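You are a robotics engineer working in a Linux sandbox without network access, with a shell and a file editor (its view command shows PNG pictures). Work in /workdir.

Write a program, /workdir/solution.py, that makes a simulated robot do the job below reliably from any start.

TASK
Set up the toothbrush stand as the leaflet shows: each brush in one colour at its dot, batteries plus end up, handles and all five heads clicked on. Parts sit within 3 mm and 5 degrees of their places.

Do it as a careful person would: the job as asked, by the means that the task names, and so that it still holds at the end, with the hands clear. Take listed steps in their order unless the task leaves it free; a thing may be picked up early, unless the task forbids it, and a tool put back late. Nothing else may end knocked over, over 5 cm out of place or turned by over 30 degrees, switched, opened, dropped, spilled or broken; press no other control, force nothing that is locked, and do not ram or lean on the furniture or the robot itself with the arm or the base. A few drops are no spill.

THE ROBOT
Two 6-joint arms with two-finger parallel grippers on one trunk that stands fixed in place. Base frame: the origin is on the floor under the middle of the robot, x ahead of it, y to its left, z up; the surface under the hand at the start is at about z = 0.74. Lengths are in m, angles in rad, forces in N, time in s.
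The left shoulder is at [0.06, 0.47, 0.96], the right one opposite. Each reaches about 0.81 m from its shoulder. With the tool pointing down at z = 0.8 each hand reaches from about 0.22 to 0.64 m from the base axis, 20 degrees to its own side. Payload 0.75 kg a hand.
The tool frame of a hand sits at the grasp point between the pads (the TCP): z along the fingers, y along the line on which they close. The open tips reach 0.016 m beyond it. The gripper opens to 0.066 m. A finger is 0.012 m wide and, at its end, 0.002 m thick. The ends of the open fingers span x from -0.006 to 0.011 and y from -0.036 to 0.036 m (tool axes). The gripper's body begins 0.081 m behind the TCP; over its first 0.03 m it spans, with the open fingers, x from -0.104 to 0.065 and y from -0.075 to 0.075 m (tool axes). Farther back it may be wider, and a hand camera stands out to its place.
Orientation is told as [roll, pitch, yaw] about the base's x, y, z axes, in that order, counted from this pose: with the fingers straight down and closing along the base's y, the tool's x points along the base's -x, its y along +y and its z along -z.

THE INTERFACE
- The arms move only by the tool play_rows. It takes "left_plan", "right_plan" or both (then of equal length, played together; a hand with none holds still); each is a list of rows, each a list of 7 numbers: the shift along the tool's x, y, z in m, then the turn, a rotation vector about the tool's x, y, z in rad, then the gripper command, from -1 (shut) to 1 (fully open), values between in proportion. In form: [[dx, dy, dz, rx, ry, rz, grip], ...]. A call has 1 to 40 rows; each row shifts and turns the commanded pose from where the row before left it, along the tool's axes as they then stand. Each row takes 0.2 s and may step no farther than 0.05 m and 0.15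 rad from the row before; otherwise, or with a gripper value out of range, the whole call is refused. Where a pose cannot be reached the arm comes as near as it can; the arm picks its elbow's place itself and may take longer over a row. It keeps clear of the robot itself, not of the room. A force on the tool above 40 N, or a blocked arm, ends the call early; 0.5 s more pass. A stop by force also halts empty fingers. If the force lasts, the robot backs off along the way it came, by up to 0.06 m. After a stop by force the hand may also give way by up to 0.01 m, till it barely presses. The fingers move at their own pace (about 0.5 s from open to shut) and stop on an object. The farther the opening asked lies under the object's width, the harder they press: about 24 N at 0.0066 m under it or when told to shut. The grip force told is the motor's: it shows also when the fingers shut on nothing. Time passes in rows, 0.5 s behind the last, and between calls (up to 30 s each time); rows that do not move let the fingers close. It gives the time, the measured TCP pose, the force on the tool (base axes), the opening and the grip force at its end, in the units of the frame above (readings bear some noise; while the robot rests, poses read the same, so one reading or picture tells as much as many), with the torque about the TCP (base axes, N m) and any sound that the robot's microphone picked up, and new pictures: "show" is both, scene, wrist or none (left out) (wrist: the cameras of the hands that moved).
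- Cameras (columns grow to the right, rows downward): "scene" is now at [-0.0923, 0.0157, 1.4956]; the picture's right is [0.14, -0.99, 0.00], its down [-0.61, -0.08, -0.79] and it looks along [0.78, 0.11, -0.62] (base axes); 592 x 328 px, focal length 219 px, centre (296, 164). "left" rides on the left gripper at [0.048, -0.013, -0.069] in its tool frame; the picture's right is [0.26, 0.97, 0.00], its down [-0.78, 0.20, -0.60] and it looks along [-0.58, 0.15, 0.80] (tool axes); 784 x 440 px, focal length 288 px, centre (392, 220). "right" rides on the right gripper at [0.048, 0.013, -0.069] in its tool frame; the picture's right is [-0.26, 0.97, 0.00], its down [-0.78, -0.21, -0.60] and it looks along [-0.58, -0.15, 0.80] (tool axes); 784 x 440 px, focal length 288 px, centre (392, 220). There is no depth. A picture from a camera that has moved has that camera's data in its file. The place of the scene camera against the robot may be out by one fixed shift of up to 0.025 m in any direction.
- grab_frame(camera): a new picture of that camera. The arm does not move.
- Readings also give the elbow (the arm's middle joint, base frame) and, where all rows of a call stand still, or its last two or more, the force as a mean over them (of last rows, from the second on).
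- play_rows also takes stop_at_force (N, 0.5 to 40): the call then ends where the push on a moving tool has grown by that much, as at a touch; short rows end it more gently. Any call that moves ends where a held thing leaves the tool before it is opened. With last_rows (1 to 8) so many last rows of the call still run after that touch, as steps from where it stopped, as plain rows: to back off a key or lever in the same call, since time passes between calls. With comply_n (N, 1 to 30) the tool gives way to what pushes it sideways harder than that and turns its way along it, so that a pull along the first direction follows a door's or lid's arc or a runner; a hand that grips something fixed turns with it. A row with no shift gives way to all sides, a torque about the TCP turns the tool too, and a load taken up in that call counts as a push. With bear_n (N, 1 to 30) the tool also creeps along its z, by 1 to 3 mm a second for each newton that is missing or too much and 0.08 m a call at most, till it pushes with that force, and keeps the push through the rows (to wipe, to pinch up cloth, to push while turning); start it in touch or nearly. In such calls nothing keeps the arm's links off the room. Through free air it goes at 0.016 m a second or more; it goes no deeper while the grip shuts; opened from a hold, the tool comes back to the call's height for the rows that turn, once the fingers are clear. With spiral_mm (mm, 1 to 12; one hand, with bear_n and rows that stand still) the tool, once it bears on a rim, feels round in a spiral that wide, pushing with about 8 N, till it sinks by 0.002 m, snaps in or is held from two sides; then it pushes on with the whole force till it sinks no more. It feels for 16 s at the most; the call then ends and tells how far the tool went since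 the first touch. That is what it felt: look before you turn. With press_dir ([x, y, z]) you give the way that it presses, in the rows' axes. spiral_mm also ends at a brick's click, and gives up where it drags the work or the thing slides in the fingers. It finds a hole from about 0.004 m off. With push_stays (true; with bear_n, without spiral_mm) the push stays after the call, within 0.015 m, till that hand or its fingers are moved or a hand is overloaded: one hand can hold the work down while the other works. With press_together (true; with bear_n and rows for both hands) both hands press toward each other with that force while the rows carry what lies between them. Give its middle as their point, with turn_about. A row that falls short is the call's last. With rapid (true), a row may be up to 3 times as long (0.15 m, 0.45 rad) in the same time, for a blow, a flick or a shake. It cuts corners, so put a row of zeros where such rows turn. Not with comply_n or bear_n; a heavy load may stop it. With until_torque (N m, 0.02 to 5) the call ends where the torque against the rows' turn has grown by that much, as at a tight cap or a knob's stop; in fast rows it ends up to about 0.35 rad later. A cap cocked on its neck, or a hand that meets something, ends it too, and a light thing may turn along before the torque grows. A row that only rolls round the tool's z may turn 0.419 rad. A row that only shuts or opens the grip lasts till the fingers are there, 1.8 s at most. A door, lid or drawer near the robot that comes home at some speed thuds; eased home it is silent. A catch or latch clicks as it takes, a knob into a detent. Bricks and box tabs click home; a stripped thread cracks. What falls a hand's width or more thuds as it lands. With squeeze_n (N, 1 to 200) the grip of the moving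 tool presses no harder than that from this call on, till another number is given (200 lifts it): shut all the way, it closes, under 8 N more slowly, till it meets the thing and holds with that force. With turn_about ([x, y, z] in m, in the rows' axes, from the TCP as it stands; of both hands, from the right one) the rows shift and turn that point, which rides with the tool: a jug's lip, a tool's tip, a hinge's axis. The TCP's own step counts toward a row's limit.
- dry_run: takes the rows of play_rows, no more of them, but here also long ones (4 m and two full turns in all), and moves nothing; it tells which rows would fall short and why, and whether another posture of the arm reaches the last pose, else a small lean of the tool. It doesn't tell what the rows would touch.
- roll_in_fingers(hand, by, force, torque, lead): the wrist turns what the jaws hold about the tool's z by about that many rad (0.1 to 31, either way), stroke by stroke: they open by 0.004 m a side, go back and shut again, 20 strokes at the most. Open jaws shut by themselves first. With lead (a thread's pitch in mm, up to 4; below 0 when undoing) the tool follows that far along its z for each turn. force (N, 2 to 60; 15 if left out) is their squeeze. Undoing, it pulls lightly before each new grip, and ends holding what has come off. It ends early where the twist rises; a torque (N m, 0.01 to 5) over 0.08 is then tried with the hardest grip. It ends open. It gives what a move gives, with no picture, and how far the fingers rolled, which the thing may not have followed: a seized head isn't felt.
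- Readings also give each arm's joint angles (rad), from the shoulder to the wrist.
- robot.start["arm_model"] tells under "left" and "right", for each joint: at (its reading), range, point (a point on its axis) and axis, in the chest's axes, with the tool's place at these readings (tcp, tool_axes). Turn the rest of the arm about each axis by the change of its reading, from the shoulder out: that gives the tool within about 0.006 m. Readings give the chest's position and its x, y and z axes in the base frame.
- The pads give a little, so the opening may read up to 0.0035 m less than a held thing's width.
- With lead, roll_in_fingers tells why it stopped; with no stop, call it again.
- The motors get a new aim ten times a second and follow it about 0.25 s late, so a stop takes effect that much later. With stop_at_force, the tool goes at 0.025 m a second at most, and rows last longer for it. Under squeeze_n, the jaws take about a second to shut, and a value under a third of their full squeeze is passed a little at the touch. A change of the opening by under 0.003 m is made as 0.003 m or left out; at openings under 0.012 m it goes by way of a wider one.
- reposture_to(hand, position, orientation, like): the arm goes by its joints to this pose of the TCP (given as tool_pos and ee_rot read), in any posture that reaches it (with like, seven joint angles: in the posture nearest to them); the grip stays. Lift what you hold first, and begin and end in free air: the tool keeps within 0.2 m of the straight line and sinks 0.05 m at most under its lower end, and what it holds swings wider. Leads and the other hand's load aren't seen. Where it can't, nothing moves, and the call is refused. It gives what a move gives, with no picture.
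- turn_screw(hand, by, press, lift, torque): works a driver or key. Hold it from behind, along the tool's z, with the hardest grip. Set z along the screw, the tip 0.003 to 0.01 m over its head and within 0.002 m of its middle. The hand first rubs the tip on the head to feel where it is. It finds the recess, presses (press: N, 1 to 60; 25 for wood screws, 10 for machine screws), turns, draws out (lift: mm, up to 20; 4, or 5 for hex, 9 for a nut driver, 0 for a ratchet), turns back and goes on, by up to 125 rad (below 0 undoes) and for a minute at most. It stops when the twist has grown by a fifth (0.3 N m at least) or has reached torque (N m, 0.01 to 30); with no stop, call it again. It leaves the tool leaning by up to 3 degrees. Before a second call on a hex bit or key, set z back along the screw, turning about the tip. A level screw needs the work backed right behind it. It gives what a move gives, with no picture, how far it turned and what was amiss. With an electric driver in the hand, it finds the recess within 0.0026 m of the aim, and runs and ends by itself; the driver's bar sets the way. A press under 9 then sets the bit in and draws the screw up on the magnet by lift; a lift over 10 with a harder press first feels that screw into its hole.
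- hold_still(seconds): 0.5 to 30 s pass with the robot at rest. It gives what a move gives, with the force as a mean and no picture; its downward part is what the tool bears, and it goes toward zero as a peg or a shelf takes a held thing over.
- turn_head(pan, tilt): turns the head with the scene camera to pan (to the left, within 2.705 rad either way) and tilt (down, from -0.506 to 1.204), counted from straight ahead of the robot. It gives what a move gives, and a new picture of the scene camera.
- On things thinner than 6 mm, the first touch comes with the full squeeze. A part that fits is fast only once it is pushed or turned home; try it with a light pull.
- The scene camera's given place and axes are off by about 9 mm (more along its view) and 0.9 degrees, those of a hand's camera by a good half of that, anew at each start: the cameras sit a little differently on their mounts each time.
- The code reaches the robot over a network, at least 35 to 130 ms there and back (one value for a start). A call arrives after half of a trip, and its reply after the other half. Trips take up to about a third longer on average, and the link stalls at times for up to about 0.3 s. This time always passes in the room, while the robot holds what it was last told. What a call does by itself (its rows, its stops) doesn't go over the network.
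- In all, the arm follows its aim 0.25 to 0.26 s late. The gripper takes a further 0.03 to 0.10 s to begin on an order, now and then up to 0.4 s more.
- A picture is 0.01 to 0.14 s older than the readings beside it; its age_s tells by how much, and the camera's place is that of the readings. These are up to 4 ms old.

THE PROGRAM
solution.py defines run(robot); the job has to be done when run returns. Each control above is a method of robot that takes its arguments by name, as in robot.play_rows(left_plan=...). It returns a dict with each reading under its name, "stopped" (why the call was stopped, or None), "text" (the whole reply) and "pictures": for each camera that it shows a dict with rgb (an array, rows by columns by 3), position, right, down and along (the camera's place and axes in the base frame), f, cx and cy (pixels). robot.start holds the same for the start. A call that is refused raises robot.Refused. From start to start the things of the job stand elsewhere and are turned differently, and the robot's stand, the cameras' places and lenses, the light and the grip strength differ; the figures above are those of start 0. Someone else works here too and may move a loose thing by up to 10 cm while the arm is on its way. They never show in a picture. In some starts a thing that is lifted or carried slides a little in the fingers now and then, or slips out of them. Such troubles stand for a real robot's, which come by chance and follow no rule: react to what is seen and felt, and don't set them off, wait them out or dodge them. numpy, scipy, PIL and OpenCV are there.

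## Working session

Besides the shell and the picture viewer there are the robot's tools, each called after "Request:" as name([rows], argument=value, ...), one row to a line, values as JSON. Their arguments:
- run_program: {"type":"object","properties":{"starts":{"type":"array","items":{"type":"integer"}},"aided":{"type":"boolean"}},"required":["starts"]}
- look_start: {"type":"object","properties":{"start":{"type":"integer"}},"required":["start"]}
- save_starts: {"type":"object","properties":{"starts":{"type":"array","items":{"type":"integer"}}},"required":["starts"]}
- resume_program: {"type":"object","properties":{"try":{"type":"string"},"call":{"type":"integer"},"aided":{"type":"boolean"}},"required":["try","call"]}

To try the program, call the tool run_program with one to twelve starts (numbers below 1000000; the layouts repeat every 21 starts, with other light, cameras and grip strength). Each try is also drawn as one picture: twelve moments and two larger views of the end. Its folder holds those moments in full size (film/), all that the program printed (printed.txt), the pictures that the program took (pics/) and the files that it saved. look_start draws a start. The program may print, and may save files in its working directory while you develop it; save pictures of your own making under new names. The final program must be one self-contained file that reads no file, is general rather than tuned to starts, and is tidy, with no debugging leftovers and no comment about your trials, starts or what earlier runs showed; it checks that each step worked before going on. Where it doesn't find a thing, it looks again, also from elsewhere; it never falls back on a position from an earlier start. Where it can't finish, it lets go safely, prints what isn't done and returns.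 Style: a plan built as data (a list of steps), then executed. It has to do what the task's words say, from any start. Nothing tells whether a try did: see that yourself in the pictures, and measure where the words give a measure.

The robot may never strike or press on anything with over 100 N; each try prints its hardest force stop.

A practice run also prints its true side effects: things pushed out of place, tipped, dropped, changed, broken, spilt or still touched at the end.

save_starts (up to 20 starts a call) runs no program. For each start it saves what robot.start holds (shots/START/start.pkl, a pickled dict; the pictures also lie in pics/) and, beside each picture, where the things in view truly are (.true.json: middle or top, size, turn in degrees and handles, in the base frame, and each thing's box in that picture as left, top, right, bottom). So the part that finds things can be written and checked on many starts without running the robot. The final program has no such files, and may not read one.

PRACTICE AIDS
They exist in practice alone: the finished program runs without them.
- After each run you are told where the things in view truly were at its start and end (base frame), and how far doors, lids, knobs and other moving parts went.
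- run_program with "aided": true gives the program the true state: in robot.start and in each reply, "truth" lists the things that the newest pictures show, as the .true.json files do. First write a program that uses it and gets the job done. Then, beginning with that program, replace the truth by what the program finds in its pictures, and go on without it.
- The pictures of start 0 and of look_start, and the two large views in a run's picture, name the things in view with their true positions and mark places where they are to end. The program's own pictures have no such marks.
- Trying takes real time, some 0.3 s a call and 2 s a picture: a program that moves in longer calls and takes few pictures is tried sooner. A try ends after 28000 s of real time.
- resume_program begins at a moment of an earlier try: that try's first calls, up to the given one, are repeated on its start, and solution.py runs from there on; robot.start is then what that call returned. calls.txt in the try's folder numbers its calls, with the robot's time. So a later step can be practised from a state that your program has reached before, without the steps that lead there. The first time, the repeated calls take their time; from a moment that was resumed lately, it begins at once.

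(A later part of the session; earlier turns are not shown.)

```bash
cd /workdir; wc -l src/*; cat src/50_hand.py
```

```text
   110 src/10_geometry.py
   190 src/20_shapes.py
   114 src/30_arm.py
   333 src/40_vision.py
   309 src/50_hand.py
   134 src/60_world.py
   360 src/65_eyes.py
   138 src/70_grasps.py
    46 src/75_plan.py
   148 src/78_slide.py
   476 src/80_work.py
   201 src/90_job.py
  2559 total

# ------------------------------------------------------------------- hands

CAMERA_MOUNT = {
    "left": frame((0.0478, -0.0128, -0.0697), turn((-0.5436, -0.4187, 1.2645))),
    "right": frame((0.0478, 0.0128, -0.0697), turn((-0.4485, -0.5825, 1.7595)))}
STIFFNESS = np.array([130.0, 210.0, 210.0, 100.0, 150.0, 50.0])
# How far a command lies from its joint when that moves down or up, in rad.
SLACK = np.array([[-3, -31, -17, -3, -8, -3], [3, -5, 1, 3, 4, 3]]) * 1e-3
FAST, GENTLE, SLOW, CREEP = 0.04, 0.015, 0.003, 0.001
READ_JOINTS = [0, 1, 3, 4, 5, 6]
WHITE = 195.0


class Stopped(Trouble):
    """The robot ended a move early."""


class Hand:
    """One arm, steered joint by joint so that friction and sag are made up for."""

    def __init__(self, robot, side):
        self.robot, self.side, self.arm = robot, side, Arm(side)
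        self.reply = robot.start
        self.mount = CAMERA_MOUNT[side]
        self.white = np.ones(3) * WHITE
        self.slack = SLACK.copy()
        self.way = np.zeros(6)
        self.command = self.aim = self.reading
        self.jaw = FULL_OPEN
        self.parked, self.astray, self.sounds = False, False, ""
        self.drift = np.eye(4)
        self.load = self.grip = self.hold = self.width = self.match = self.open_view = None

    @property
    def reading(self):
        """The motors' angles, refined by the more finely told position of the tool."""
        angles = np.array(self.reply[self.side + "_joint angles"])[READ_JOINTS] * self.arm.sense
        rest = self.reply[self.side + "_tool_pos"] - self.arm.tool(angles)[:3, 3]
        return angles + np.linalg.lstsq(self.arm.jacobian(angles)[:3], rest, rcond=0.05)[0]

    @property
    def joints(self):
        return self.reading + self.arm.offsets

    @property
    def tool(self):
        """Where the tool is."""
        return self.arm.tool(self.joints)

    @property
    def goal(self):
        """Where the tool was last sent."""
        return self.arm.tool(self.aim + self.arm.offsets)

    @property
    def opening(self):
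        return self.reply[self.side + "_opening"]

    def lag(self):
        """What a command needs beyond its aim, given the way each joint last went."""
        return self.slack.mean(0) + self.way * (self.slack[1] - self.slack[0]) / 2

    def play(self, commands, **options):
        """Sends joint commands as rows."""
        grip = float(np.clip(2 * self.jaw / FULL_OPEN - 1, -1, 1))
        rows, joints = [], self.command
        before = self.arm.tool(joints)
        for command in commands:
            pieces = int(np.abs(command - joints).sum() / 0.05) + 1
            ends = np.linspace(joints, command, pieces + 1)[1:]
            for number, end in enumerate(ends, 1):
                step = invert(before) @ self.arm.tool(end)
                ahead = invert(before) @ self.arm.tool(ends[min(number, pieces - 1)])
                if (number == pieces or length(ahead[:3, 3]) > 0.048
                        or length(turn_vector(ahead[:3, :3])) > 0.145):
                    rows.append([*step[:3, 3].tolist(), *turn_vector(step[:3, :3]).tolist(), grip])
                    before = self.arm.tool(end)
            joints = command
        self.command = joints
        for first in range(0, len(rows), 40):
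            self.reply = self.robot.play_rows(**{self.side + "_plan": rows[first:first + 40]},
                                              **options)
            self.sounds += str(self.reply.get("heard", ""))
            if self.reply["stopped"]:
                self.command, self.way = self.reading, np.zeros(6)
                self.aim, self.astray = self.command, True
                raise Stopped(f"the {self.side} hand was stopped: {self.reply['stopped']}")

    def commands(self, path, pace):
        """Joint commands that take the arm through true joint angles at a pace a row."""
        path = np.vstack([self.aim, np.array(path) - self.arm.offsets])
        tools = [self.arm.tool(joints) for joints in path]
        steps = np.array([step_between(a, b) for a, b in zip(tools, tools[1:])])
        run = np.cumsum(np.r_[0, np.maximum(length(steps[:, :3]), 0.33 * length(steps[:, 3:]))
                              + 1e-9])
        marks = np.linspace(0, run[-1], int(run[-1] / pace) + 2)[1:]
        commands, anchor = [], self.aim
        for self.aim in np.array([np.interp(marks, run, column) for column in path.T]).T:
            moved = self.aim - anchor
            turned = (np.abs(moved) > 0.0015) | (moved * self.way > 0)
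            self.way = np.where(turned, np.sign(moved), self.way)
            anchor = np.where(turned, self.aim, anchor)
            commands.append(self.aim + self.lag())
        self.parked = False
        return commands

    def line(self, start, end, stride=0.01):
        """Joint angles along a straight move of the tool."""
        step = step_between(start, end)
        shares = np.linspace(0, 1, int(length(step * [1, 1, 1, 0.2, 0.2, 0.2]) / stride) + 2)
        joints = self.arm.joints(np.array([nudged(start, share * step) for share in shares[1:]]))
        return np.clip(joints, *(JOINT_RANGE + self.arm.offsets))

    def slide(self, tool, pace=GENTLE):
        commands = self.commands(self.line(self.goal, tool), pace)
        self.play(commands + commands[-1:])

    def learn(self, gain):
        """Mends the slack of each joint's present way by how far it missed its aim."""
        change = gain * np.clip(self.aim - self.reading, -0.012, 0.012)
        slack = self.slack + change * (0.75 + 0.25 * np.outer((-1, 1), self.way))
        self.slack = np.clip(slack, SLACK - 0.03, SLACK + 0.03)

    def settle(self, tool, way=-Z, tolerance=0.8 * MM, tries=3):
        """Comes to a pose along a way, every joint ending on a known side of its slack."""
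        goal = self.arm.joints(tool)
        rate = np.linalg.solve(self.arm.jacobian(goal), np.r_[way, 0, 0, 0])
        sign = np.where(np.abs(rate) < 0.15, 1, np.sign(rate))
        back = goal - sign * np.maximum(np.abs(rate) * 0.01, 0.008)
        for number in range(tries):
            commands = self.commands([back], GENTLE)
            commands += commands[-1:] + self.commands([goal], CREEP)
            self.play(commands + commands[-1:])
            miss = self.tool[:3, 3] - tool[:3, 3]
            if length(miss) > 0.025:
                raise Trouble(f"the {self.side} hand did not get to where it was sent")
            self.learn(0.8 / (1 + 0.7 * number))
            if length(np.cross(miss, way)) < tolerance and abs(miss @ way) < 2.5 * MM:
                break

    def ease(self, command, rows):
        """Changes the command evenly over some rows, and waits for the arm."""
        self.play([*np.linspace(self.command, command, rows + 1)[1:], command])

    def push(self, tool, force):
        """Heads for a pose near by, with a force on top of the arm's own pull."""
        self.commands(self.line(self.goal, tool), SLOW)
        extra = self.arm.jacobian(self.joints)[:3].T @ force / STIFFNESS
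        self.way = np.where(np.abs(extra) > 0.015, np.sign(extra), self.way)
        self.ease(self.aim + self.lag() + extra, 3)

    def haul(self, path):
        """Pulls something heavy through joint angles, adding what the arm gives."""
        commands = self.commands(path, 0.006)
        self.play(commands + commands[-1:] * 2)
        for _ in range(3):
            if length(step_between(self.tool, self.goal)[:3]) > 0.006:
                self.ease(self.command + 0.7 * (self.aim - self.reading), 8)

    def relax(self):
        """Stops pushing, without moving."""
        self.aim, self.way = self.reading, np.zeros(6)
        end = self.aim + self.lag()
        self.ease(end, 2 + int(length(end - self.command) / 0.02))

    def set_jaw(self, opening, squeeze=200):
        self.jaw = min(opening, FULL_OPEN)
        self.play([self.command] * (3 if opening else 6), squeeze_n=squeeze)

    def reposture(self, tool):
        """Goes to a pose in free air, and makes the command known again."""
        self.aim, self.way = self.arm.joints(tool), np.zeros(6)
        if self.astray:
            self.slack = SLACK.copy()
        self.command, self.astray = self.aim, False
        like = np.insert(self.aim * self.arm.sense, 2, 0)
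        angles = Rotation.from_matrix(tool[:3, :3] @ POINTING_DOWN).as_euler("xyz")
        self.reply = self.robot.reposture_to(hand=self.side, position=tool[:3, 3].tolist(),
                                             orientation=angles.tolist(), like=like.tolist())

    def limbs(self, joints):
        """Balls in the base frame for the gripper and the forearm."""
        tool, pivots, _ = self.arm.chain(joints)
        balls = gripper_balls(self.opening)
        return np.vstack([np.c_[carry(tool, balls[:, :3]), balls[:, 3]],
                          np.c_[np.linspace(pivots[2], pivots[3], 8), np.full(8, 0.04)]])

    def look(self):
        picture = self.robot.grab_frame(camera=self.side)["pictures"][self.side]
        return self.view(picture, self.reading, self.opening)

    def view(self, picture, reading, opening):
        view = View(picture, self.camera(reading), self.white)
        view.hand, view.reading, view.opening = self, reading, opening
        view.tool = self.arm.tool(reading + self.arm.offsets)
        view.hide_fingers(view.tool, opening)
        if opening > 0.9 * FULL_OPEN:
            self.open_view = view
        return view

    def camera(self, reading):
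        return self.arm.tool(reading + self.arm.offsets) @ self.mount


# ------------------------------------------------------------- calibration

def loosened(information, noise):
    """An information matrix with a further covariance of noise on top."""
    return np.linalg.solve(np.eye(len(noise)) + information @ noise, information)


class Calibration:
    """Finds joint offsets and camera mounts from sightings of the resting stand."""

    SPREAD = np.r_[[0.04] * 6, [4 * MM] * 3, [0.5 * DEG] * 3]
    READING_NOISE = 0.001

    def __init__(self, hands):
        self.hands = hands
        self.errors = np.zeros((len(hands), 12))
        self.places, self.sightings, self.mounts = [], [], []

    def new_place(self, pose):
        self.places.append(np.r_[pose[:2, 3], yaw_of(pose)])

    @property
    def place(self):
        x, y, yaw = self.places[-1]
        return level(x, y, TABLE, yaw)

    @staticmethod
    def slopes(hand, joints, point):
        """How a pose seen at a point is nudged by each of a hand's twelve errors."""
        tool, pivots, axes = hand.arm.chain(joints)
        pivots = np.vstack([pivots, [(tool @ hand.mount)[:3, 3]] * 3])
        axes = np.vstack([axes, tool[:3, :3].T])
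        turns = np.vstack([np.cross(axes, point - pivots).T, axes.T])
        return np.c_[turns[:, :6], np.vstack([tool[:3, :3], np.zeros((3, 3))]), turns[:, 6:]]

    def note(self, view, found):
        slopes = self.slopes(view.hand, view.reading + view.hand.arm.offsets, found.pose[:3, 3])
        noise = (slopes[:, :6] @ slopes[:, :6].T * self.READING_NOISE ** 2
                 + np.linalg.inv(doubt(0.2, 0.04)))
        self.sightings.append((view.hand, view.reading, len(self.places) - 1,
                               invert(view.pose) @ found.pose, loosened(found.information, noise)))

    def note_fingers(self, hand, views):
        """Takes in where a camera sits, from the fingers in the mean of its pictures."""
        mean = dict(views[0].picture, rgb=sum(view.raw / len(views) for view in views))
        fingers = Thing("fingers", "fingers", fingertips(views[0].opening), "finger", np.eye(4))
        found = fit(fingers, [View(mean, hand.mount, hand.white)], doubt(5, 0.7), 30)
        if found.match > 0.55:
            lever = np.eye(6)
            lever[:3, 3:] = np.cross(np.eye(3), hand.mount[:3, 3])
            weight = loosened(found.information, np.linalg.inv(doubt(0.2, 0.3)))
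            errors = step_between(CAMERA_MOUNT[hand.side], invert(found.pose) @ hand.mount)
            self.mounts.append((self.hands.index(hand), errors, lever.T @ weight @ lever))

    def add(self, view, found):
        self.note(view, found)
        self.solve()

    def solve(self):
        for _ in range(4):
            self.improve()

    def improve(self):
        size = self.errors.size
        normal = np.diag(np.r_[np.tile(self.SPREAD ** -2.0, len(self.hands)),
                               np.ones(3 * len(self.places))])
        pull = -normal @ np.r_[self.errors.ravel(), np.zeros(3 * len(self.places))]
        for number, errors, weight in self.mounts:
            span = slice(12 * number + 6, 12 * number + 12)
            normal[span, span] += weight
            pull[span] += weight @ (errors - self.errors[number, 6:])
        self.misses = []
        for hand, reading, place, seen, weight in self.sightings:
            x, y, yaw = self.places[place]
            pose = hand.camera(reading) @ seen
            miss = step_between(pose, level(x, y, TABLE, yaw))
            slopes = np.zeros((6, len(pull)))
            first = 12 * self.hands.index(hand)
            slopes[:, first:first + 12] = self.slopes(hand, reading + hand.arm.offsets, pose[:3, 3])
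            slopes[[0, 1, 5], size + 3 * place + np.arange(3)] = -1
            self.misses.append(miss @ weight @ miss)
            weight = weight / (1 + self.misses[-1] / 20)
            normal += slopes.T @ weight @ slopes
            pull += slopes.T @ weight @ miss
        change = np.linalg.solve(normal, pull)
        self.errors += change[:size].reshape(self.errors.shape)
        self.places = list(self.places + change[size:].reshape(-1, 3))
        for hand, errors in zip(self.hands, self.errors):
            hand.arm.offsets = errors[:6].copy()
            hand.mount = nudged(CAMERA_MOUNT[hand.side], errors[6:])

    def telling(self, hand, tools, point, count):
        """Those of the tool poses whose views together tell most about the errors."""
        slopes = [np.c_[self.slopes(hand, hand.arm.joints(tool), point), np.eye(6)[:, [0, 1, 5]]]
                  for tool in tools]
        gains = np.array([slope.T @ doubt(1.5, 0.3) @ slope for slope in slopes])
        known, chosen = np.diag(np.r_[self.SPREAD ** -2.0, 1, 1, 1]), []
        for _ in range(min(count, len(tools))):
            worth = np.linalg.slogdet(known + gains)[1]
            worth[chosen] = -np.inf
            chosen.append(int(worth.argmax()))
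            known = known + gains[chosen[-1]]
        return tools[chosen]
```

```bash
cd /workdir; cat src/60_world.py
```

```text
# ------------------------------------------------------------ the workplace

CRUISE = 0.135


def kit():
    parts = []
    for colour in COLOURS:
        parts += [Thing(f"{colour} case", "case", case_shape(colour), colour),
                  Thing(f"{colour} handle", "handle", handle_shape(colour), colour),
                  Thing(f"{colour} ring", "ring", ring_shape(colour), colour)]
    parts += [Thing("tube", "tube", TUBE, "red"), Thing("cup", "cup", CUP, "yellow"),
              Thing("hood", "hood", HOOD, "clear")]
    parts += [Thing("battery", "battery", BATTERY, "red") for _ in range(3)]
    return parts + [Thing("head", "head", HEAD, "white") for _ in range(5)]


class Workplace:
    """What stands where, and how the hands get about in it."""

    def __init__(self, robot):
        self.robot = robot
        self.hands = [Hand(robot, "left"), Hand(robot, "right")]
        self.stand = Thing("stand", "stand", STAND, "white")
        self.leaflet = Thing("leaflet", "leaflet", LEAFLET, "white")
        self.handle_board = Thing("handle board", "board", HANDLE_BOARD, "wood")
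        self.peg_board = Thing("peg board", "board", PEG_BOARD, "wood")
        self.fixtures = [self.stand, self.leaflet, self.handle_board, self.peg_board]
        self.parts = kit()
        for part in self.parts:
            part.carrier = {"handle": self.handle_board, "ring": self.peg_board,
                            "head": self.peg_board}.get(part.kind)
        for head, peg in zip(self.parts[-len(HEAD_PEGS):], HEAD_PEGS):
            head.seat = peg

    def riders(self, carrier):
        return [part for part in self.parts if part.carrier is carrier and part.seat is not None]

    def put(self, thing, pose):
        """Puts a thing on the map, with all that rides on it."""
        thing.pose = pose
        for rider in self.riders(thing):
            rider.pose = None if pose is None else pose @ rider.seat

    def things(self, *without):
        """Everything whose place is known and that no hand holds."""
        without = [*without, *(hand.load for hand in self.hands)]
        return [thing for thing in self.fixtures + self.parts
                if thing.pose is not None and thing not in without]

    @staticmethod
    def clearance(tools, balls, things, table=True):
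        """For each tool pose, the least gap (up to 3 cm) from balls in its frame."""
        centres = balls[:, :3] @ np.swapaxes(tools[:, :3, :3], 1, 2) + tools[:, None, :3, 3]
        gaps = centres[..., 2] - (TABLE if table else 0)
        for thing in things:
            beyond = np.abs(localise(thing.pose, centres) - thing.shape.middle)
            near = np.all(beyond < thing.shape.high - thing.shape.middle + balls[:, 3:] + 0.03, -1)
            if near.any():
                gaps[near] = np.minimum(gaps[near], thing.distance(centres[near]))
        return np.minimum((gaps - balls[:, 3]).min(1), 0.03)

    @staticmethod
    def bulk(hand):
        """Balls for a hand's gripper and for what it holds."""
        balls = gripper_balls(hand.opening)
        if hand.load:
            skin = carry(hand.hold, hand.load.shape.skin[::5])
            balls = np.vstack([balls, np.c_[skin, np.zeros(len(skin))]])
        return balls

    def route(self, hand, tool):
        """Joint paths up, across and down to a pose, no higher than is needed."""
        ends, balls, things = np.array([hand.goal, tool]), self.bulk(hand), self.things()
        tight = self.clearance(ends, balls, things) - MM
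        lowest = [(carry(end, balls[:, :3])[:, 2] - balls[:, 3]).min() for end in ends]
        short = length(ends[0, :3, 3] - ends[1, :3, 3]) < 0.03
        for height in np.arange(TABLE + (0 if short else CRUISE), TABLE + 0.34, 0.02):
            up, down = (hand.line(end, shifted(end, Z * max(0, height - low)))
                        for end, low in zip(ends, lowest))
            across = np.linspace(up[-1], down[-1], int(np.abs(down[-1] - up[-1]).max() / 0.04) + 2)
            tools = np.array([hand.arm.tool(joints) for joints in across])
            away = length(tools[:, None, :3, 3] - ends[:, :3, 3])
            if np.all(self.clearance(tools, balls, things)
                      > np.minimum((tight + 0.3 * away).min(1), 0.022)):
                break
        return up, across, [*down[::-1], hand.arm.joints(tool)]

    def partner(self, hand):
        return self.hands[1 - self.hands.index(hand)]

    def elbow_room(self, hand, path):
        """The least gap to the other arm along a joint path."""
        theirs = self.partner(hand).limbs(self.partner(hand).joints)
        return min((cdist(ours[:, :3], theirs[:, :3]) - ours[:, 3:] - theirs[:, 3]).min()
                   for ours in map(hand.limbs, path))

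    def move(self, hand, tool):
        paths = zip(self.route(hand, tool), (GENTLE, FAST, GENTLE))
        hand.play([command for path, pace in paths for command in hand.commands(path, pace)])

    def travel(self, hand, tool):
        """Moves a hand through free air, with the other one out of the way."""
        self.park(self.partner(hand))
        if hand.astray and not hand.load:
            self.park(hand)
        self.move(hand, tool)

    def park(self, hand, directly=False):
        if not hand.parked:
            rest = tool_pose((0.33, 0.55 * hand.arm.sign, 1.04), 0.3 * hand.arm.sign, 0)
            if not directly:
                self.move(hand, rest)
            hand.reposture(rest)
            hand.parked = True

    def viewpoints(self, hand, point, distances, floor=TABLE + 0.16, swings=range(-90, 91, 15),
                   tilts=range(-12, 37, 12)):
        """Free tool poses from which the camera sees a point below the fingertips."""
        bearing = np.arctan2(*(point - hand.arm.shoulder)[1::-1])
        sight = turn(Y * -15 * DEG) @ Z
        tools = np.array([tool_pose(point, bearing + swing * DEG, tilt * DEG)
                          @ frame(-hand.mount[:3, 3] - distance * sight)
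                          for distance in distances for swing in swings for tilt in tilts])
        tools = tools[(hand.arm.leeway(tools) > 0.05) & (tools[:, 2, 3] > floor)]
        return tools[self.clearance(tools, gripper_balls(FULL_OPEN), self.things()) > 0.029]

    def look_from(self, hand, tool):
        self.travel(hand, tool)
        hand.jaw = hand.jaw if hand.load else FULL_OPEN
        hand.play([hand.command] * 2)
        return hand.look()
```

```bash
cd /workdir; cat src/80_work.py
```

```text
# ------------------------------------------------------------ handling parts

HOVER = 4 * MM
LEAD = 2.5 * MM
STALLED = 4.5 * MM
# Offsets of the aim, in mm along the tool's x and y, for one try after another.
AIMS = [(0, 0)] * 4 + [(1, 0), (-1, 0), (0, 1), (0, -1)]
# The parts that the other hand's camera watches going in, even at the first try.
SPOTTED = ("ring", "head", "tube", "cup")


class Lost(Trouble):
    """A thing is not where the map has it."""

    def __init__(self, thing, where):
        super().__init__(f"the {thing.name} is not where it was")
        self.thing, self.where = thing, where


def steadied(prior, pose, axis, spread):
    """A prior that also holds the turn about one of a pose's axes to a spread (degrees)."""
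    return prior + np.outer(*[np.r_[0, 0, 0, pose[:3, axis]] / (spread * DEG)] * 2)


def straightened(pose, point):
    """The pose set upright about one of its own points."""
    straight = level(0, 0, 0, yaw_of(pose))
    return shifted(straight, carry(pose, point) - carry(straight, point))


def guesses(pose, spread, way):
    """Poses and reaches (pixels) to start fits from, for a doubt (mm) mostly along a way."""
    return [(pose, 4), (pose, 2 * spread + 3), (pose, 4 * spread + 4),
            *((shifted(pose, unit(way) * sign * spread * MM), spread + 4) for sign in (-1, 1))]


def swung(pose, point, rotation):
    """The pose turned about a point, by a rotation vector."""
    return frame(point, turn(rotation)) @ shifted(pose, -point)


def in_the_fingers(part, tool, looseness=1):
    """The prior for a part that is pinched, and so turns about the pinch."""
    lever = np.eye(6)
    lever[:3, 3:] = np.cross(np.eye(3), part.pose[:3, 3] - carry(tool, PINCH)).T
    tilts = (2.5, 4, 2.5) if part.kind == "head" else (1.2, 4, 1.5)
    prior = lever.T @ doubt((2, 1, 2.5), tilts, tool) @ lever / looseness ** 2
    return steadied(prior, part.pose, 2, 0.1) if part.kind in ("handle", "head") else prior


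def height_over(hand, home):
    return hand.tool[2, 3] - home[2, 3]


def misplacement(hand, home):
    """The step that takes the held part to where a tool pose would have it."""
    return step_between(hand.tool @ hand.hold, home @ hand.hold)


class Fitter:
    """The skills of one pick and one placement."""

    def __init__(self, place, eyes):
        self.place, self.eyes = place, eyes
        self.base = self.seat = self.spotter = None

    def sight(self, part, view, spread, facing=False):
        """Puts a part on the map where a close view shows it."""
        place, board = self.place, part.carrier
        twist = 0.1 if (board or part.kind == "handle") and not facing else 6
        if board and spread > 1.5:
            found = track(board, view, doubt(spread, (0.4, 0.4, 2)),
                          guesses(board.pose, spread, view.eye - part.middle),
                          place.things(board), place.riders(board))
            NOTE("board", board, view, found, step_between(board.pose, found.pose))
            if found.match < 0.4:
                raise Lost(board, board.middle)
            place.put(board, straightened(found.pose, part.seat[:3, 3]))
            spread = 1.2
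        prior = doubt(spread, (0.7, 0.7, twist) if part.upright else 4)
        found = track(part, view, prior, guesses(part.pose, spread, view.eye - part.middle),
                      place.things(part))
        NOTE("pre", part, view, found, step_between(part.pose, found.pose))
        if found.merit(part) < 0.33 or found.count < 15:
            raise Lost(part, part.middle)
        pose = found.pose
        if part.kind in ROUND:
            pose = pose @ level(0, 0, 0, yaw_of(invert(pose) @ part.pose))
        part.pose = straightened(pose, part.shape.middle) if part.upright else pose

    def face(self, part):
        """Looks at a handle's button or a flat of the tube, to be sure how it is turned."""
        place, point, options = self.place, carry(part.pose, Z * 0.055), []
        for hand in place.hands:
            for tool in place.viewpoints(hand, point, (0.16, 0.19, 0.23), TABLE + 0.09,
                                         tilts=range(12, 49, 12)):
                eye = (tool @ hand.mount)[:3, 3]
                angle = angle_between(eye - point, -part.pose[:3, 1])
                angle = min(angle, np.pi - angle) if part.kind == "tube" else angle
                if angle < 65 * DEG and not hidden(point + AROUND, eye, place.things(part)).any():
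                    options.append((angle + 3 * length(eye - point) + 0.3 * hand.parked, hand, tool))
        if options:
            view = place.look_from(*min(options, key=lambda option: option[0])[1:])
            self.sight(part, view, 6, facing=True)
            if part.kind == "tube":
                self.eyes.read_tube(part, [view])
                print(" inks", part.inks)

    def roomy(self, width, tool, part):
        """The jaws' opening for going round a part: wide, as far as its neighbours allow."""
        tools = np.array([tool @ frame(-Z * back) for back in (0, 0.015, 0.03)])
        openings = np.minimum(width + 2 * JAW_MARGIN + np.array([8, 4, 0]) * MM, FULL_OPEN)
        return next((opening for opening in openings if self.place.clearance(
            tools, gripper_balls(opening), self.place.things(part)).min() > 5 * MM), openings[-1])

    def reach_for(self, part, move):
        """Brings the open fingers round a part, steering by camera."""
        place, hand = self.place, move.hand
        back = frame(-Z * stand_off(part, move.grasp))
        hand.jaw = FULL_OPEN
        place.travel(hand, part.pose @ move.grasp @ back @ frame(-Z * 0.01))
        for spread in (6, 2, 2):
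            tool, expected = part.pose @ move.grasp, part.middle
            hand.settle(tool @ back, tool[:3, 2], 1.5 * MM, tries=2)
            self.sight(part, hand.look(), spread)
            if length(part.middle - expected) < 4 * MM:
                break
        tool = part.pose @ move.grasp
        hand.set_jaw(self.roomy(move.width, tool, part))
        hand.slide(tool @ frame(-Z * 0.008), 0.008)
        hand.learn(0.7)
        for tolerance in (1.6, 2, 2.5, 3):
            hand.slide(part.pose @ move.grasp, SLOW)
            hand.learn(0.7)
            self.sight(part, hand.look(), 1.5)
            miss = localise(hand.tool, (part.pose @ move.grasp)[:3, 3])
            print(" at", miss / MM)
            if np.all(np.abs(miss) < np.array([1, 1.25, 1]) * tolerance * MM):
                return
        raise Trouble(f"the fingers did not get round the {part.name}")

    def pick(self, part, move):
        hand = move.hand
        self.reach_for(part, move)
        hold, before = invert(hand.tool) @ part.pose, hand.tool
        hand.set_jaw(0, SQUEEZE.get(part.kind, 200))
        print(" grip", (step_between(before, hand.tool) * 1e3).round(1), round(hand.opening / MM, 1), hand.reply[hand.side + "_finger_force"])
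        if not 0.5 * move.width < hand.opening < move.width + 5 * MM:
            hand.set_jaw(move.width + 2 * JAW_MARGIN)
            raise Trouble(f"the fingers missed the {part.name}")
        hand.load, hand.width, hand.match, hand.drift = part, hand.opening, 0.55, np.eye(4)
        if move.grip.askew:
            skew = wrap(yaw_of(move.grasp) - np.pi / 2, np.pi)
            hold = swung(hold, PINCH, skew * hold[:3, 2])
        hand.grip = hand.hold = shifted(hold, -Y * carry(hold, Z * move.grip.height * MM)[1])
        part.carrier = part.seat = None
        hand.slide(shifted(hand.goal, Z * 0.02), SLOW)
        print(" lift", hand.reply[hand.side + "_wrist_force"], step_between(hand.goal, hand.tool)[:3] / MM)
        hand.slide(shifted(hand.goal, Z * 0.02))
        view = hand.look()
        if self.see_load(hand, view, 5).match < 0.2:
            raise Trouble(f"the {part.name} is held badly")
        if part.kind == "head":
            self.see_tufts(hand, view, 16, 0.8)

    @staticmethod
    def feel_load(hand):
        if hand.opening < 0.3 * hand.width:
            part, hand.load = hand.load, None
            part.pose = None
            raise Lost(part, carry(hand.tool, PINCH))

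    def around(self, hand, *without):
        """The things on the map, as a hand's last view of the stand puts them."""
        return [thing.at(hand.drift @ thing.pose) for thing in self.place.things(*without)]

    def see_load(self, hand, view, spread):
        """Fits the held part, which tells how it lies in the fingers."""
        self.feel_load(hand)
        part, pose = hand.load.at(view.tool @ hand.grip), view.tool @ hand.hold
        others, pinch = self.around(hand), carry(view.tool, PINCH)
        found = track(part, view, in_the_fingers(part, view.tool), guesses(pose, spread, Z), others)
        NOTE("held", part, view, found, step_between(hand.hold, invert(view.tool) @ found.pose))
        for angles in ((0, 12, 24), (36, 48, 60, 75, 90)):
            if found.match > 0.8 * hand.match:
                break
            axes = [view.tool[:3, 1], *[pose[:3, 2]] * (part.kind in ("hood", "head"))]
            slips = [swung(pose, pinch, axis * sign * angle * DEG)
                     for axis in axes for angle in angles for sign in (-1, 1) if angle]
            slips += [shifted(pose, pose[:3, 2] * shift * MM)
                      for shift in (-14, -7, 0, 7) if 0 in angles]
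            slipped = max((fit(part.at(slip), [view], in_the_fingers(part.at(slip), view.tool, 2.5),
                               10, others) for slip in slips), key=lambda one: one.agreed.sum())
            NOTE("slip", part, view, slipped, step_between(hand.hold, invert(view.tool) @ slipped.pose))
            if (slipped.match > max(found.match + 0.12, 0.7 * hand.match)
                    and slipped.count > 0.6 * found.count):
                found, hand.grip = slipped, invert(view.tool) @ slipped.pose
        if found.match > 0.25:
            hand.hold = invert(view.tool) @ found.pose
            hand.match = (hand.match + found.match) / 2
        return found

    @staticmethod
    def see_tufts(hand, view, swing, gain):
        """Tells from the tufts of a held head how it is turned, within a swing (degrees)."""
        head = replace(hand.load, shape=TUFTED_HEAD, pose=view.tool @ hand.hold)
        trials = [head.at(head.pose @ level(0, 0, 0, yaw * DEG))
                  for yaw in range(-swing, swing + 1, 4)]
        found = max((fit(trial, [view], doubt(1, (1.5, 1.5, 10), trial.pose), 3, credit=0.3)
                     for trial in trials), key=lambda one: one.sharpness)
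        print(" tufts", round(yaw_of(invert(head.pose) @ found.pose) / DEG, 1), round(found.sharpness, 2), found.count)
        twist = level(0, 0, 0, gain * yaw_of(invert(head.pose) @ found.pose))
        hand.grip, hand.hold = hand.grip @ twist, hand.hold @ twist

    def see_stand(self, view, spread, more=()):
        """Notes by how much a view shows the stand off the map."""
        stand, hand = self.place.stand, view.hand
        found = track(stand, view, doubt(2, 0.15), guesses(hand.drift @ stand.pose, spread, Z),
                      [*self.around(hand, stand), *more])
        NOTE("stand", stand, view, found, step_between(stand.pose, found.pose))
        if found.match < 0.4 and found.count > 40:
            raise Lost(stand, stand.middle)
        hand.drift = found.pose @ invert(stand.pose)

    def see_seated(self, view, part, spread, more=()):
        """Fits a part on the stand, in a view for which the stand's drift is known."""
        trial = part.at(view.hand.drift @ part.pose)
        found = track(trial, view, doubt(spread, (0.7, 0.7, 0.1)),
                      guesses(trial.pose, max(spread), Z), [*self.around(view.hand, part), *more])
        NOTE("base", part, view, found, step_between(trial.pose, found.pose))
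        return found

    def see_seat(self, view, spread, held):
        """The pose that the held part is to get, as a view shows it."""
        self.see_stand(view, spread, [held])
        if self.base is self.place.stand:
            return view.hand.drift @ self.base.pose @ self.seat
        return self.see_seated(view, self.base, (1, 1, 0.4), [held]).pose @ self.seat

    def post_spotter(self, hand, point):
        """Sends the free hand to where its camera sees a point from another side."""
        place, other = self.place, self.place.partner(hand)
        tools = place.viewpoints(other, point, (0.17, 0.2, 0.24, 0.29), TABLE + 0.06,
                                 tilts=range(24, 61, 12))
        rays = (tools @ other.mount)[:, :3, 3] - point
        crossing = length(np.cross(unit(rays), unit((hand.tool @ hand.mount)[:3, 3] - point)))
        costs = 3 * length(rays) - crossing + 0.5 * ramp(unit(rays)[:, 2], 0.6, 0.85)
        things = place.things(self.base, place.stand)
        for number in np.argsort(costs)[:60]:
            if (crossing[number] > 0.5 and not hidden(point + AROUND, point + rays[number], things).any()
                    and place.elbow_room(other, np.vstack(place.route(other, tools[number]))) > 0.055):
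                other.jaw, other.drift, self.spotter = FULL_OPEN, np.eye(4), other
                place.move(other, tools[number])
                other.play([other.command] * 2)
                print(" spotter", rays[number] * 1e3, round(crossing[number], 2))
                return

    def cross_check(self, hand, view, found, target, spread):
        """Mends the held part's place along the camera's line of sight, by the other camera."""
        side, held = self.spotter.look(), hand.load.at(view.tool @ hand.hold)
        across = self.spotter.drift @ invert(hand.drift)
        side.hide_gripper(across @ view.tool, view.opening)
        across = self.see_seat(side, spread, held.at(across @ held.pose)) @ invert(target)
        sight = unit(view.eye - held.pose[:3, 3])
        noise = np.linalg.inv(doubt(0.3, 0.7)) + np.outer(*[np.r_[2 * MM * sight, 0, 0, 0]] * 2)
        prior = loosened(found.information + in_the_fingers(held, view.tool), noise)
        held = held.at(across @ held.pose)
        seen = track(held, side, prior, guesses(held.pose, 2.5, sight), self.around(self.spotter))
        NOTE("side", held, side, seen, step_between(held.pose, seen.pose))
        if seen.match > 0.4 and seen.count > 8:
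            hand.grip = hand.hold = invert(across @ view.tool) @ seen.pose

    def aim(self, hand, spread):
        """Looks, and gives the tool's pose that has the held part in its seat."""
        view = hand.look()
        found = self.see_load(hand, view, spread)
        if hand.load.kind == "head":
            self.see_tufts(hand, view, 4, 0.4)
        target = self.see_seat(view, spread, hand.load.at(view.tool @ hand.hold))
        if self.spotter:
            self.cross_check(hand, view, found, target, max(spread, 3))
        held = hand.load.at(view.tool @ hand.hold)
        if held.kind in ROUND:
            target = target @ level(0, 0, 0, yaw_of(invert(target) @ held.pose))
        miss = step_between(held.pose, target)
        print(" miss", (miss[:3] / MM).round(2), (miss[3:] / DEG).round(1))
        home = target @ invert(hand.hold)
        if hand.arm.leeway(home) < -0.06:
            raise Trouble(f"the {held.name} has slid too far in the fingers")
        return home

    @staticmethod
    def lower(hand, home, height, stride):
        """Goes down a tool pose's upright line to a height, or till it stalls."""
        while hand.goal[2, 3] > home[2, 3] + height + 0.1 * MM:
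            next_height = max(height, hand.goal[2, 3] - home[2, 3] - stride)
            hand.slide(shifted(home, Z * next_height), CREEP)
            behind = hand.tool[2, 3] - hand.goal[2, 3]
            print(f"   {next_height / MM:.0f}:{(hand.tool[2, 3] - home[2, 3]) / MM:.1f}({hand.reply[hand.side + '_wrist_force'][2]:.0f})", ((hand.tool - home)[:2, 3] / MM).round(1), end="")
            if behind > STALLED:
                return False
            if behind < 0.5 * STALLED and stride > 0.004:
                hand.learn(0.5)
        return True

    def line_up(self, hand, home, height, offset):
        """Holds the part at a height over its seat, till a look shows it in line."""
        for number in range(4):
            hand.settle(shifted(home, Z * height + offset), tolerance=0.6 * MM, tries=4)
            home = self.aim(hand, 2)
            miss = misplacement(hand, shifted(home, offset))
            if length(miss[:2]) < (0.7 + 0.2 * number) * MM and length(miss[3:]) < 1.5 * DEG:
                break
        return home

    @staticmethod
    def press(hand, home, floor, force, strongest):
        """Feeds the part down its line, harder whenever it sticks.

        Ends at a click, at the floor or past the strongest force; true in the first two cases.
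        """
        while "snap" not in hand.sounds and (height := height_over(hand, home)) > floor:
            if force > strongest or length((hand.tool - home)[:2, 3]) > 8 * MM:
                return False
            try:
                hand.push(shifted(home, Z * (height - LEAD)), -Z * force)
            except Stopped as stop:
                print(stop)
                return "snap" in hand.sounds
            print(f"   {force}N:{height_over(hand, home) / MM:.1f}({hand.reply[hand.side + '_wrist_force'][2]:.0f})", ((hand.tool - home)[:2, 3] / MM).round(1), round(yaw_of(hand.tool @ invert(home)) / DEG, 1), hand.sounds, end="")
            force += (2 if force < 8 else 4) * (height - height_over(hand, home) < MM)
        return True

    def enter(self, hand, home, step, offset):
        """Takes the lined-up part gently into the mouth of its fit.

        Gives the tool's home as last seen, and whether the part went in.
        """
        depth, entry = step.depth * MM, step.entry * MM
        if depth > entry:
            if not self.lower(hand, shifted(home, offset), entry + HOVER,
                              max(0.005, (depth - entry) / 4)):
                return home, False
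            home = self.aim(hand, 1.5)
        hand.sounds, inside = "", entry - max(4 * MM, entry / 6)
        self.lower(hand, shifted(home, offset), inside - MM, 0.004)
        print()
        home = self.aim(hand, 1.5)
        miss = misplacement(hand, home)
        print(" ENTRY", step.kind, (miss[:2] / MM).round(1), round((height_over(hand, home) - entry) / MM, 1))
        if height_over(hand, home) > inside + 1.5 * MM and length(miss[:2]) > 1.5 * MM:
            return home, False
        if height_over(hand, home) > inside:
            if not self.press(hand, home, inside, 0, 8 if step.clicks else 4):
                return home, False
        return home, length(miss[:2]) < 4 * MM

    def drive_home(self, hand, home, step):
        """Pushes the part all the way into its seat; gives its home and whether it got there."""
        for strongest in (8, 12, 20):
            if step.clicks:
                self.press(hand, home, -5 * MM, 2, 32)
            elif self.press(hand, home, 2 * MM, 0, strongest):
                self.press(hand, home, -4 * MM, 4, 4)
            print()
            hand.relax()
            home = self.aim(hand, 2)
            miss = misplacement(hand, home)
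            if length(miss[:2]) > 3 * MM or length(miss[3:5]) > 6 * DEG:
                break
            if "snap" in hand.sounds if step.clicks else miss[2] > -2 * MM:
                return home, True
            print("NOT HOME")
            if -miss[2] > max(0.7 * step.entry * MM, 8 * MM):
                break
        return home, "snap" in hand.sounds and step.clicks

    def square_up(self, hand, home):
        """Turns a seated part about its axis till it faces the front."""
        for _ in range(3):
            yaw = misplacement(hand, home)[5]
            if hand.load.kind in ROUND or abs(yaw) < 1.3 * DEG:
                return
            hand.slide(swung(hand.tool, (hand.tool @ hand.hold)[:3, 3], Z * yaw), CREEP)
            home = self.aim(hand, 1.5)

    def insert(self, hand, base, step, goal):
        """Steers the held part into its seat, trying again where it jams.

        False if it is in, but would not click.
        """
        self.base, self.seat, self.spotter = base, invert(base.pose) @ goal, None
        home, hand.drift, hover = goal @ invert(hand.hold), np.eye(4), step.depth * MM + HOVER
        self.place.travel(hand, shifted(home, Z * (hover + 0.02)))
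        hand.settle(shifted(home, Z * (hover + 0.008)), tolerance=3 * MM, tries=2)
        home = self.aim(hand, 5)
        for number, (x, y) in enumerate(AIMS):
            if number == (step.kind not in SPOTTED):
                self.post_spotter(hand, carry(goal, Z * step.entry * MM))
                home = self.aim(hand, 5)
            offset = home[:3, :2] @ [x, y] * [MM, MM, 0]
            home, done = self.enter(hand, self.line_up(hand, home, hover, offset), step, offset)
            if done:
                home, done = self.drive_home(hand, home, step)
                if done or (step.clicks and length(misplacement(hand, home)[:3]) < 4 * MM):
                    self.square_up(hand, home)
                    return done
            print("AGAIN")
            hand.relax()
            hand.slide(shifted(hand.goal, Z * max(hover - height_over(hand, home), HOVER)), SLOW)
            home = self.aim(hand, 2)
        raise Trouble(f"the {hand.load.name} did not go in")

    def set_down(self, hand, goal):
        """Lowers the held part till the table bears it, and lets go."""
        self.place.travel(hand, shifted(goal @ invert(hand.hold), Z * 0.025))
        self.see_load(hand, hand.look(), 4)
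        home, part = goal @ invert(hand.hold), hand.load
        hand.settle(shifted(home, Z * 0.008), tolerance=2 * MM)
        self.lower(hand, home, -0.015, 0.002)
        print()
        hand.relax()
        self.release(hand)
        if part.upright:
            part.pose = level(*part.pose[:3, 3], yaw_of(part.pose))

    @staticmethod
    def release(hand):
        part, back = hand.load, frame(-Z * stand_off(hand.load, invert(hand.hold)))
        part.pose, hand.load = hand.tool @ hand.hold, None
        hand.set_jaw(hand.width + 2 * JAW_MARGIN)
        hand.slide(hand.goal @ back, 0.008)

    def sits(self, part, view):
        """Tells whether a view shows a part in its seat."""
        self.see_stand(view, 2)
        found = self.see_seated(view, part, (2, 2, 2))
        miss = part.at(found.pose).middle - carry(view.hand.drift, part.middle)
        print(" sits", part.name, round(found.match, 2), round(found.merit(part), 2), miss / MM)
        return found.merit(part) > 0.35 and length(miss) < 3 * MM

    def check(self, hand, part):
        """Makes sure that a part stayed in its seat when the fingers left it."""
        if not self.sits(part, hand.look()):
            print("DOUBT")
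            tools = self.place.viewpoints(hand, part.middle, (0.18, 0.22))
            if not any(self.sits(part, self.place.look_from(hand, tool))
                       for tool in tools[::len(tools) // 3 + 1]):
                raise Lost(part, part.middle)

    def pull_stand(self, hand, grasp, wall, poses):
        """Pinches a wall of the stand and pulls it through some poses."""
        place, width = self.place, wall[3] * MM
        hand.jaw, hand.drift = width + 2 * WALL_MARGIN, np.eye(4)
        place.travel(hand, shifted(poses[0] @ grasp, Z * 0.03))
        hand.settle(shifted(poses[0] @ grasp, Z * 0.02), tries=1)
        self.see_stand(hand.look(), 5)
        tool = hand.drift @ poses[0] @ grasp
        hand.settle(shifted(tool, Z * 0.012))
        if self.lower(hand, tool, 0, 0.004):
            hand.set_jaw(0)
        print(" pinch", hand.opening, (hand.tool - tool)[:3, 3] * 1e3)
        if abs(hand.opening - width) > 0.005:
            raise Trouble("the fingers missed the stand")
        offset = tool[:3, 3] - (poses[0] @ grasp)[:3, 3]
        try:
            hand.haul([hand.arm.joints(shifted(pose @ grasp, offset)) for pose in poses[1:]])
            print(" dragged", hand.opening, step_between(hand.goal, hand.tool) * 1e3, hand.reply[hand.side + "_wrist_force"])
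        finally:
            hand.relax()
            end = hand.tool @ invert(grasp)
            place.put(place.stand, level(*end[:2, 3], TABLE, yaw_of(end)))
            hand.set_jaw(width + WALL_MARGIN)
            hand.slide(shifted(hand.goal, Z * 0.04), 0.008)
```

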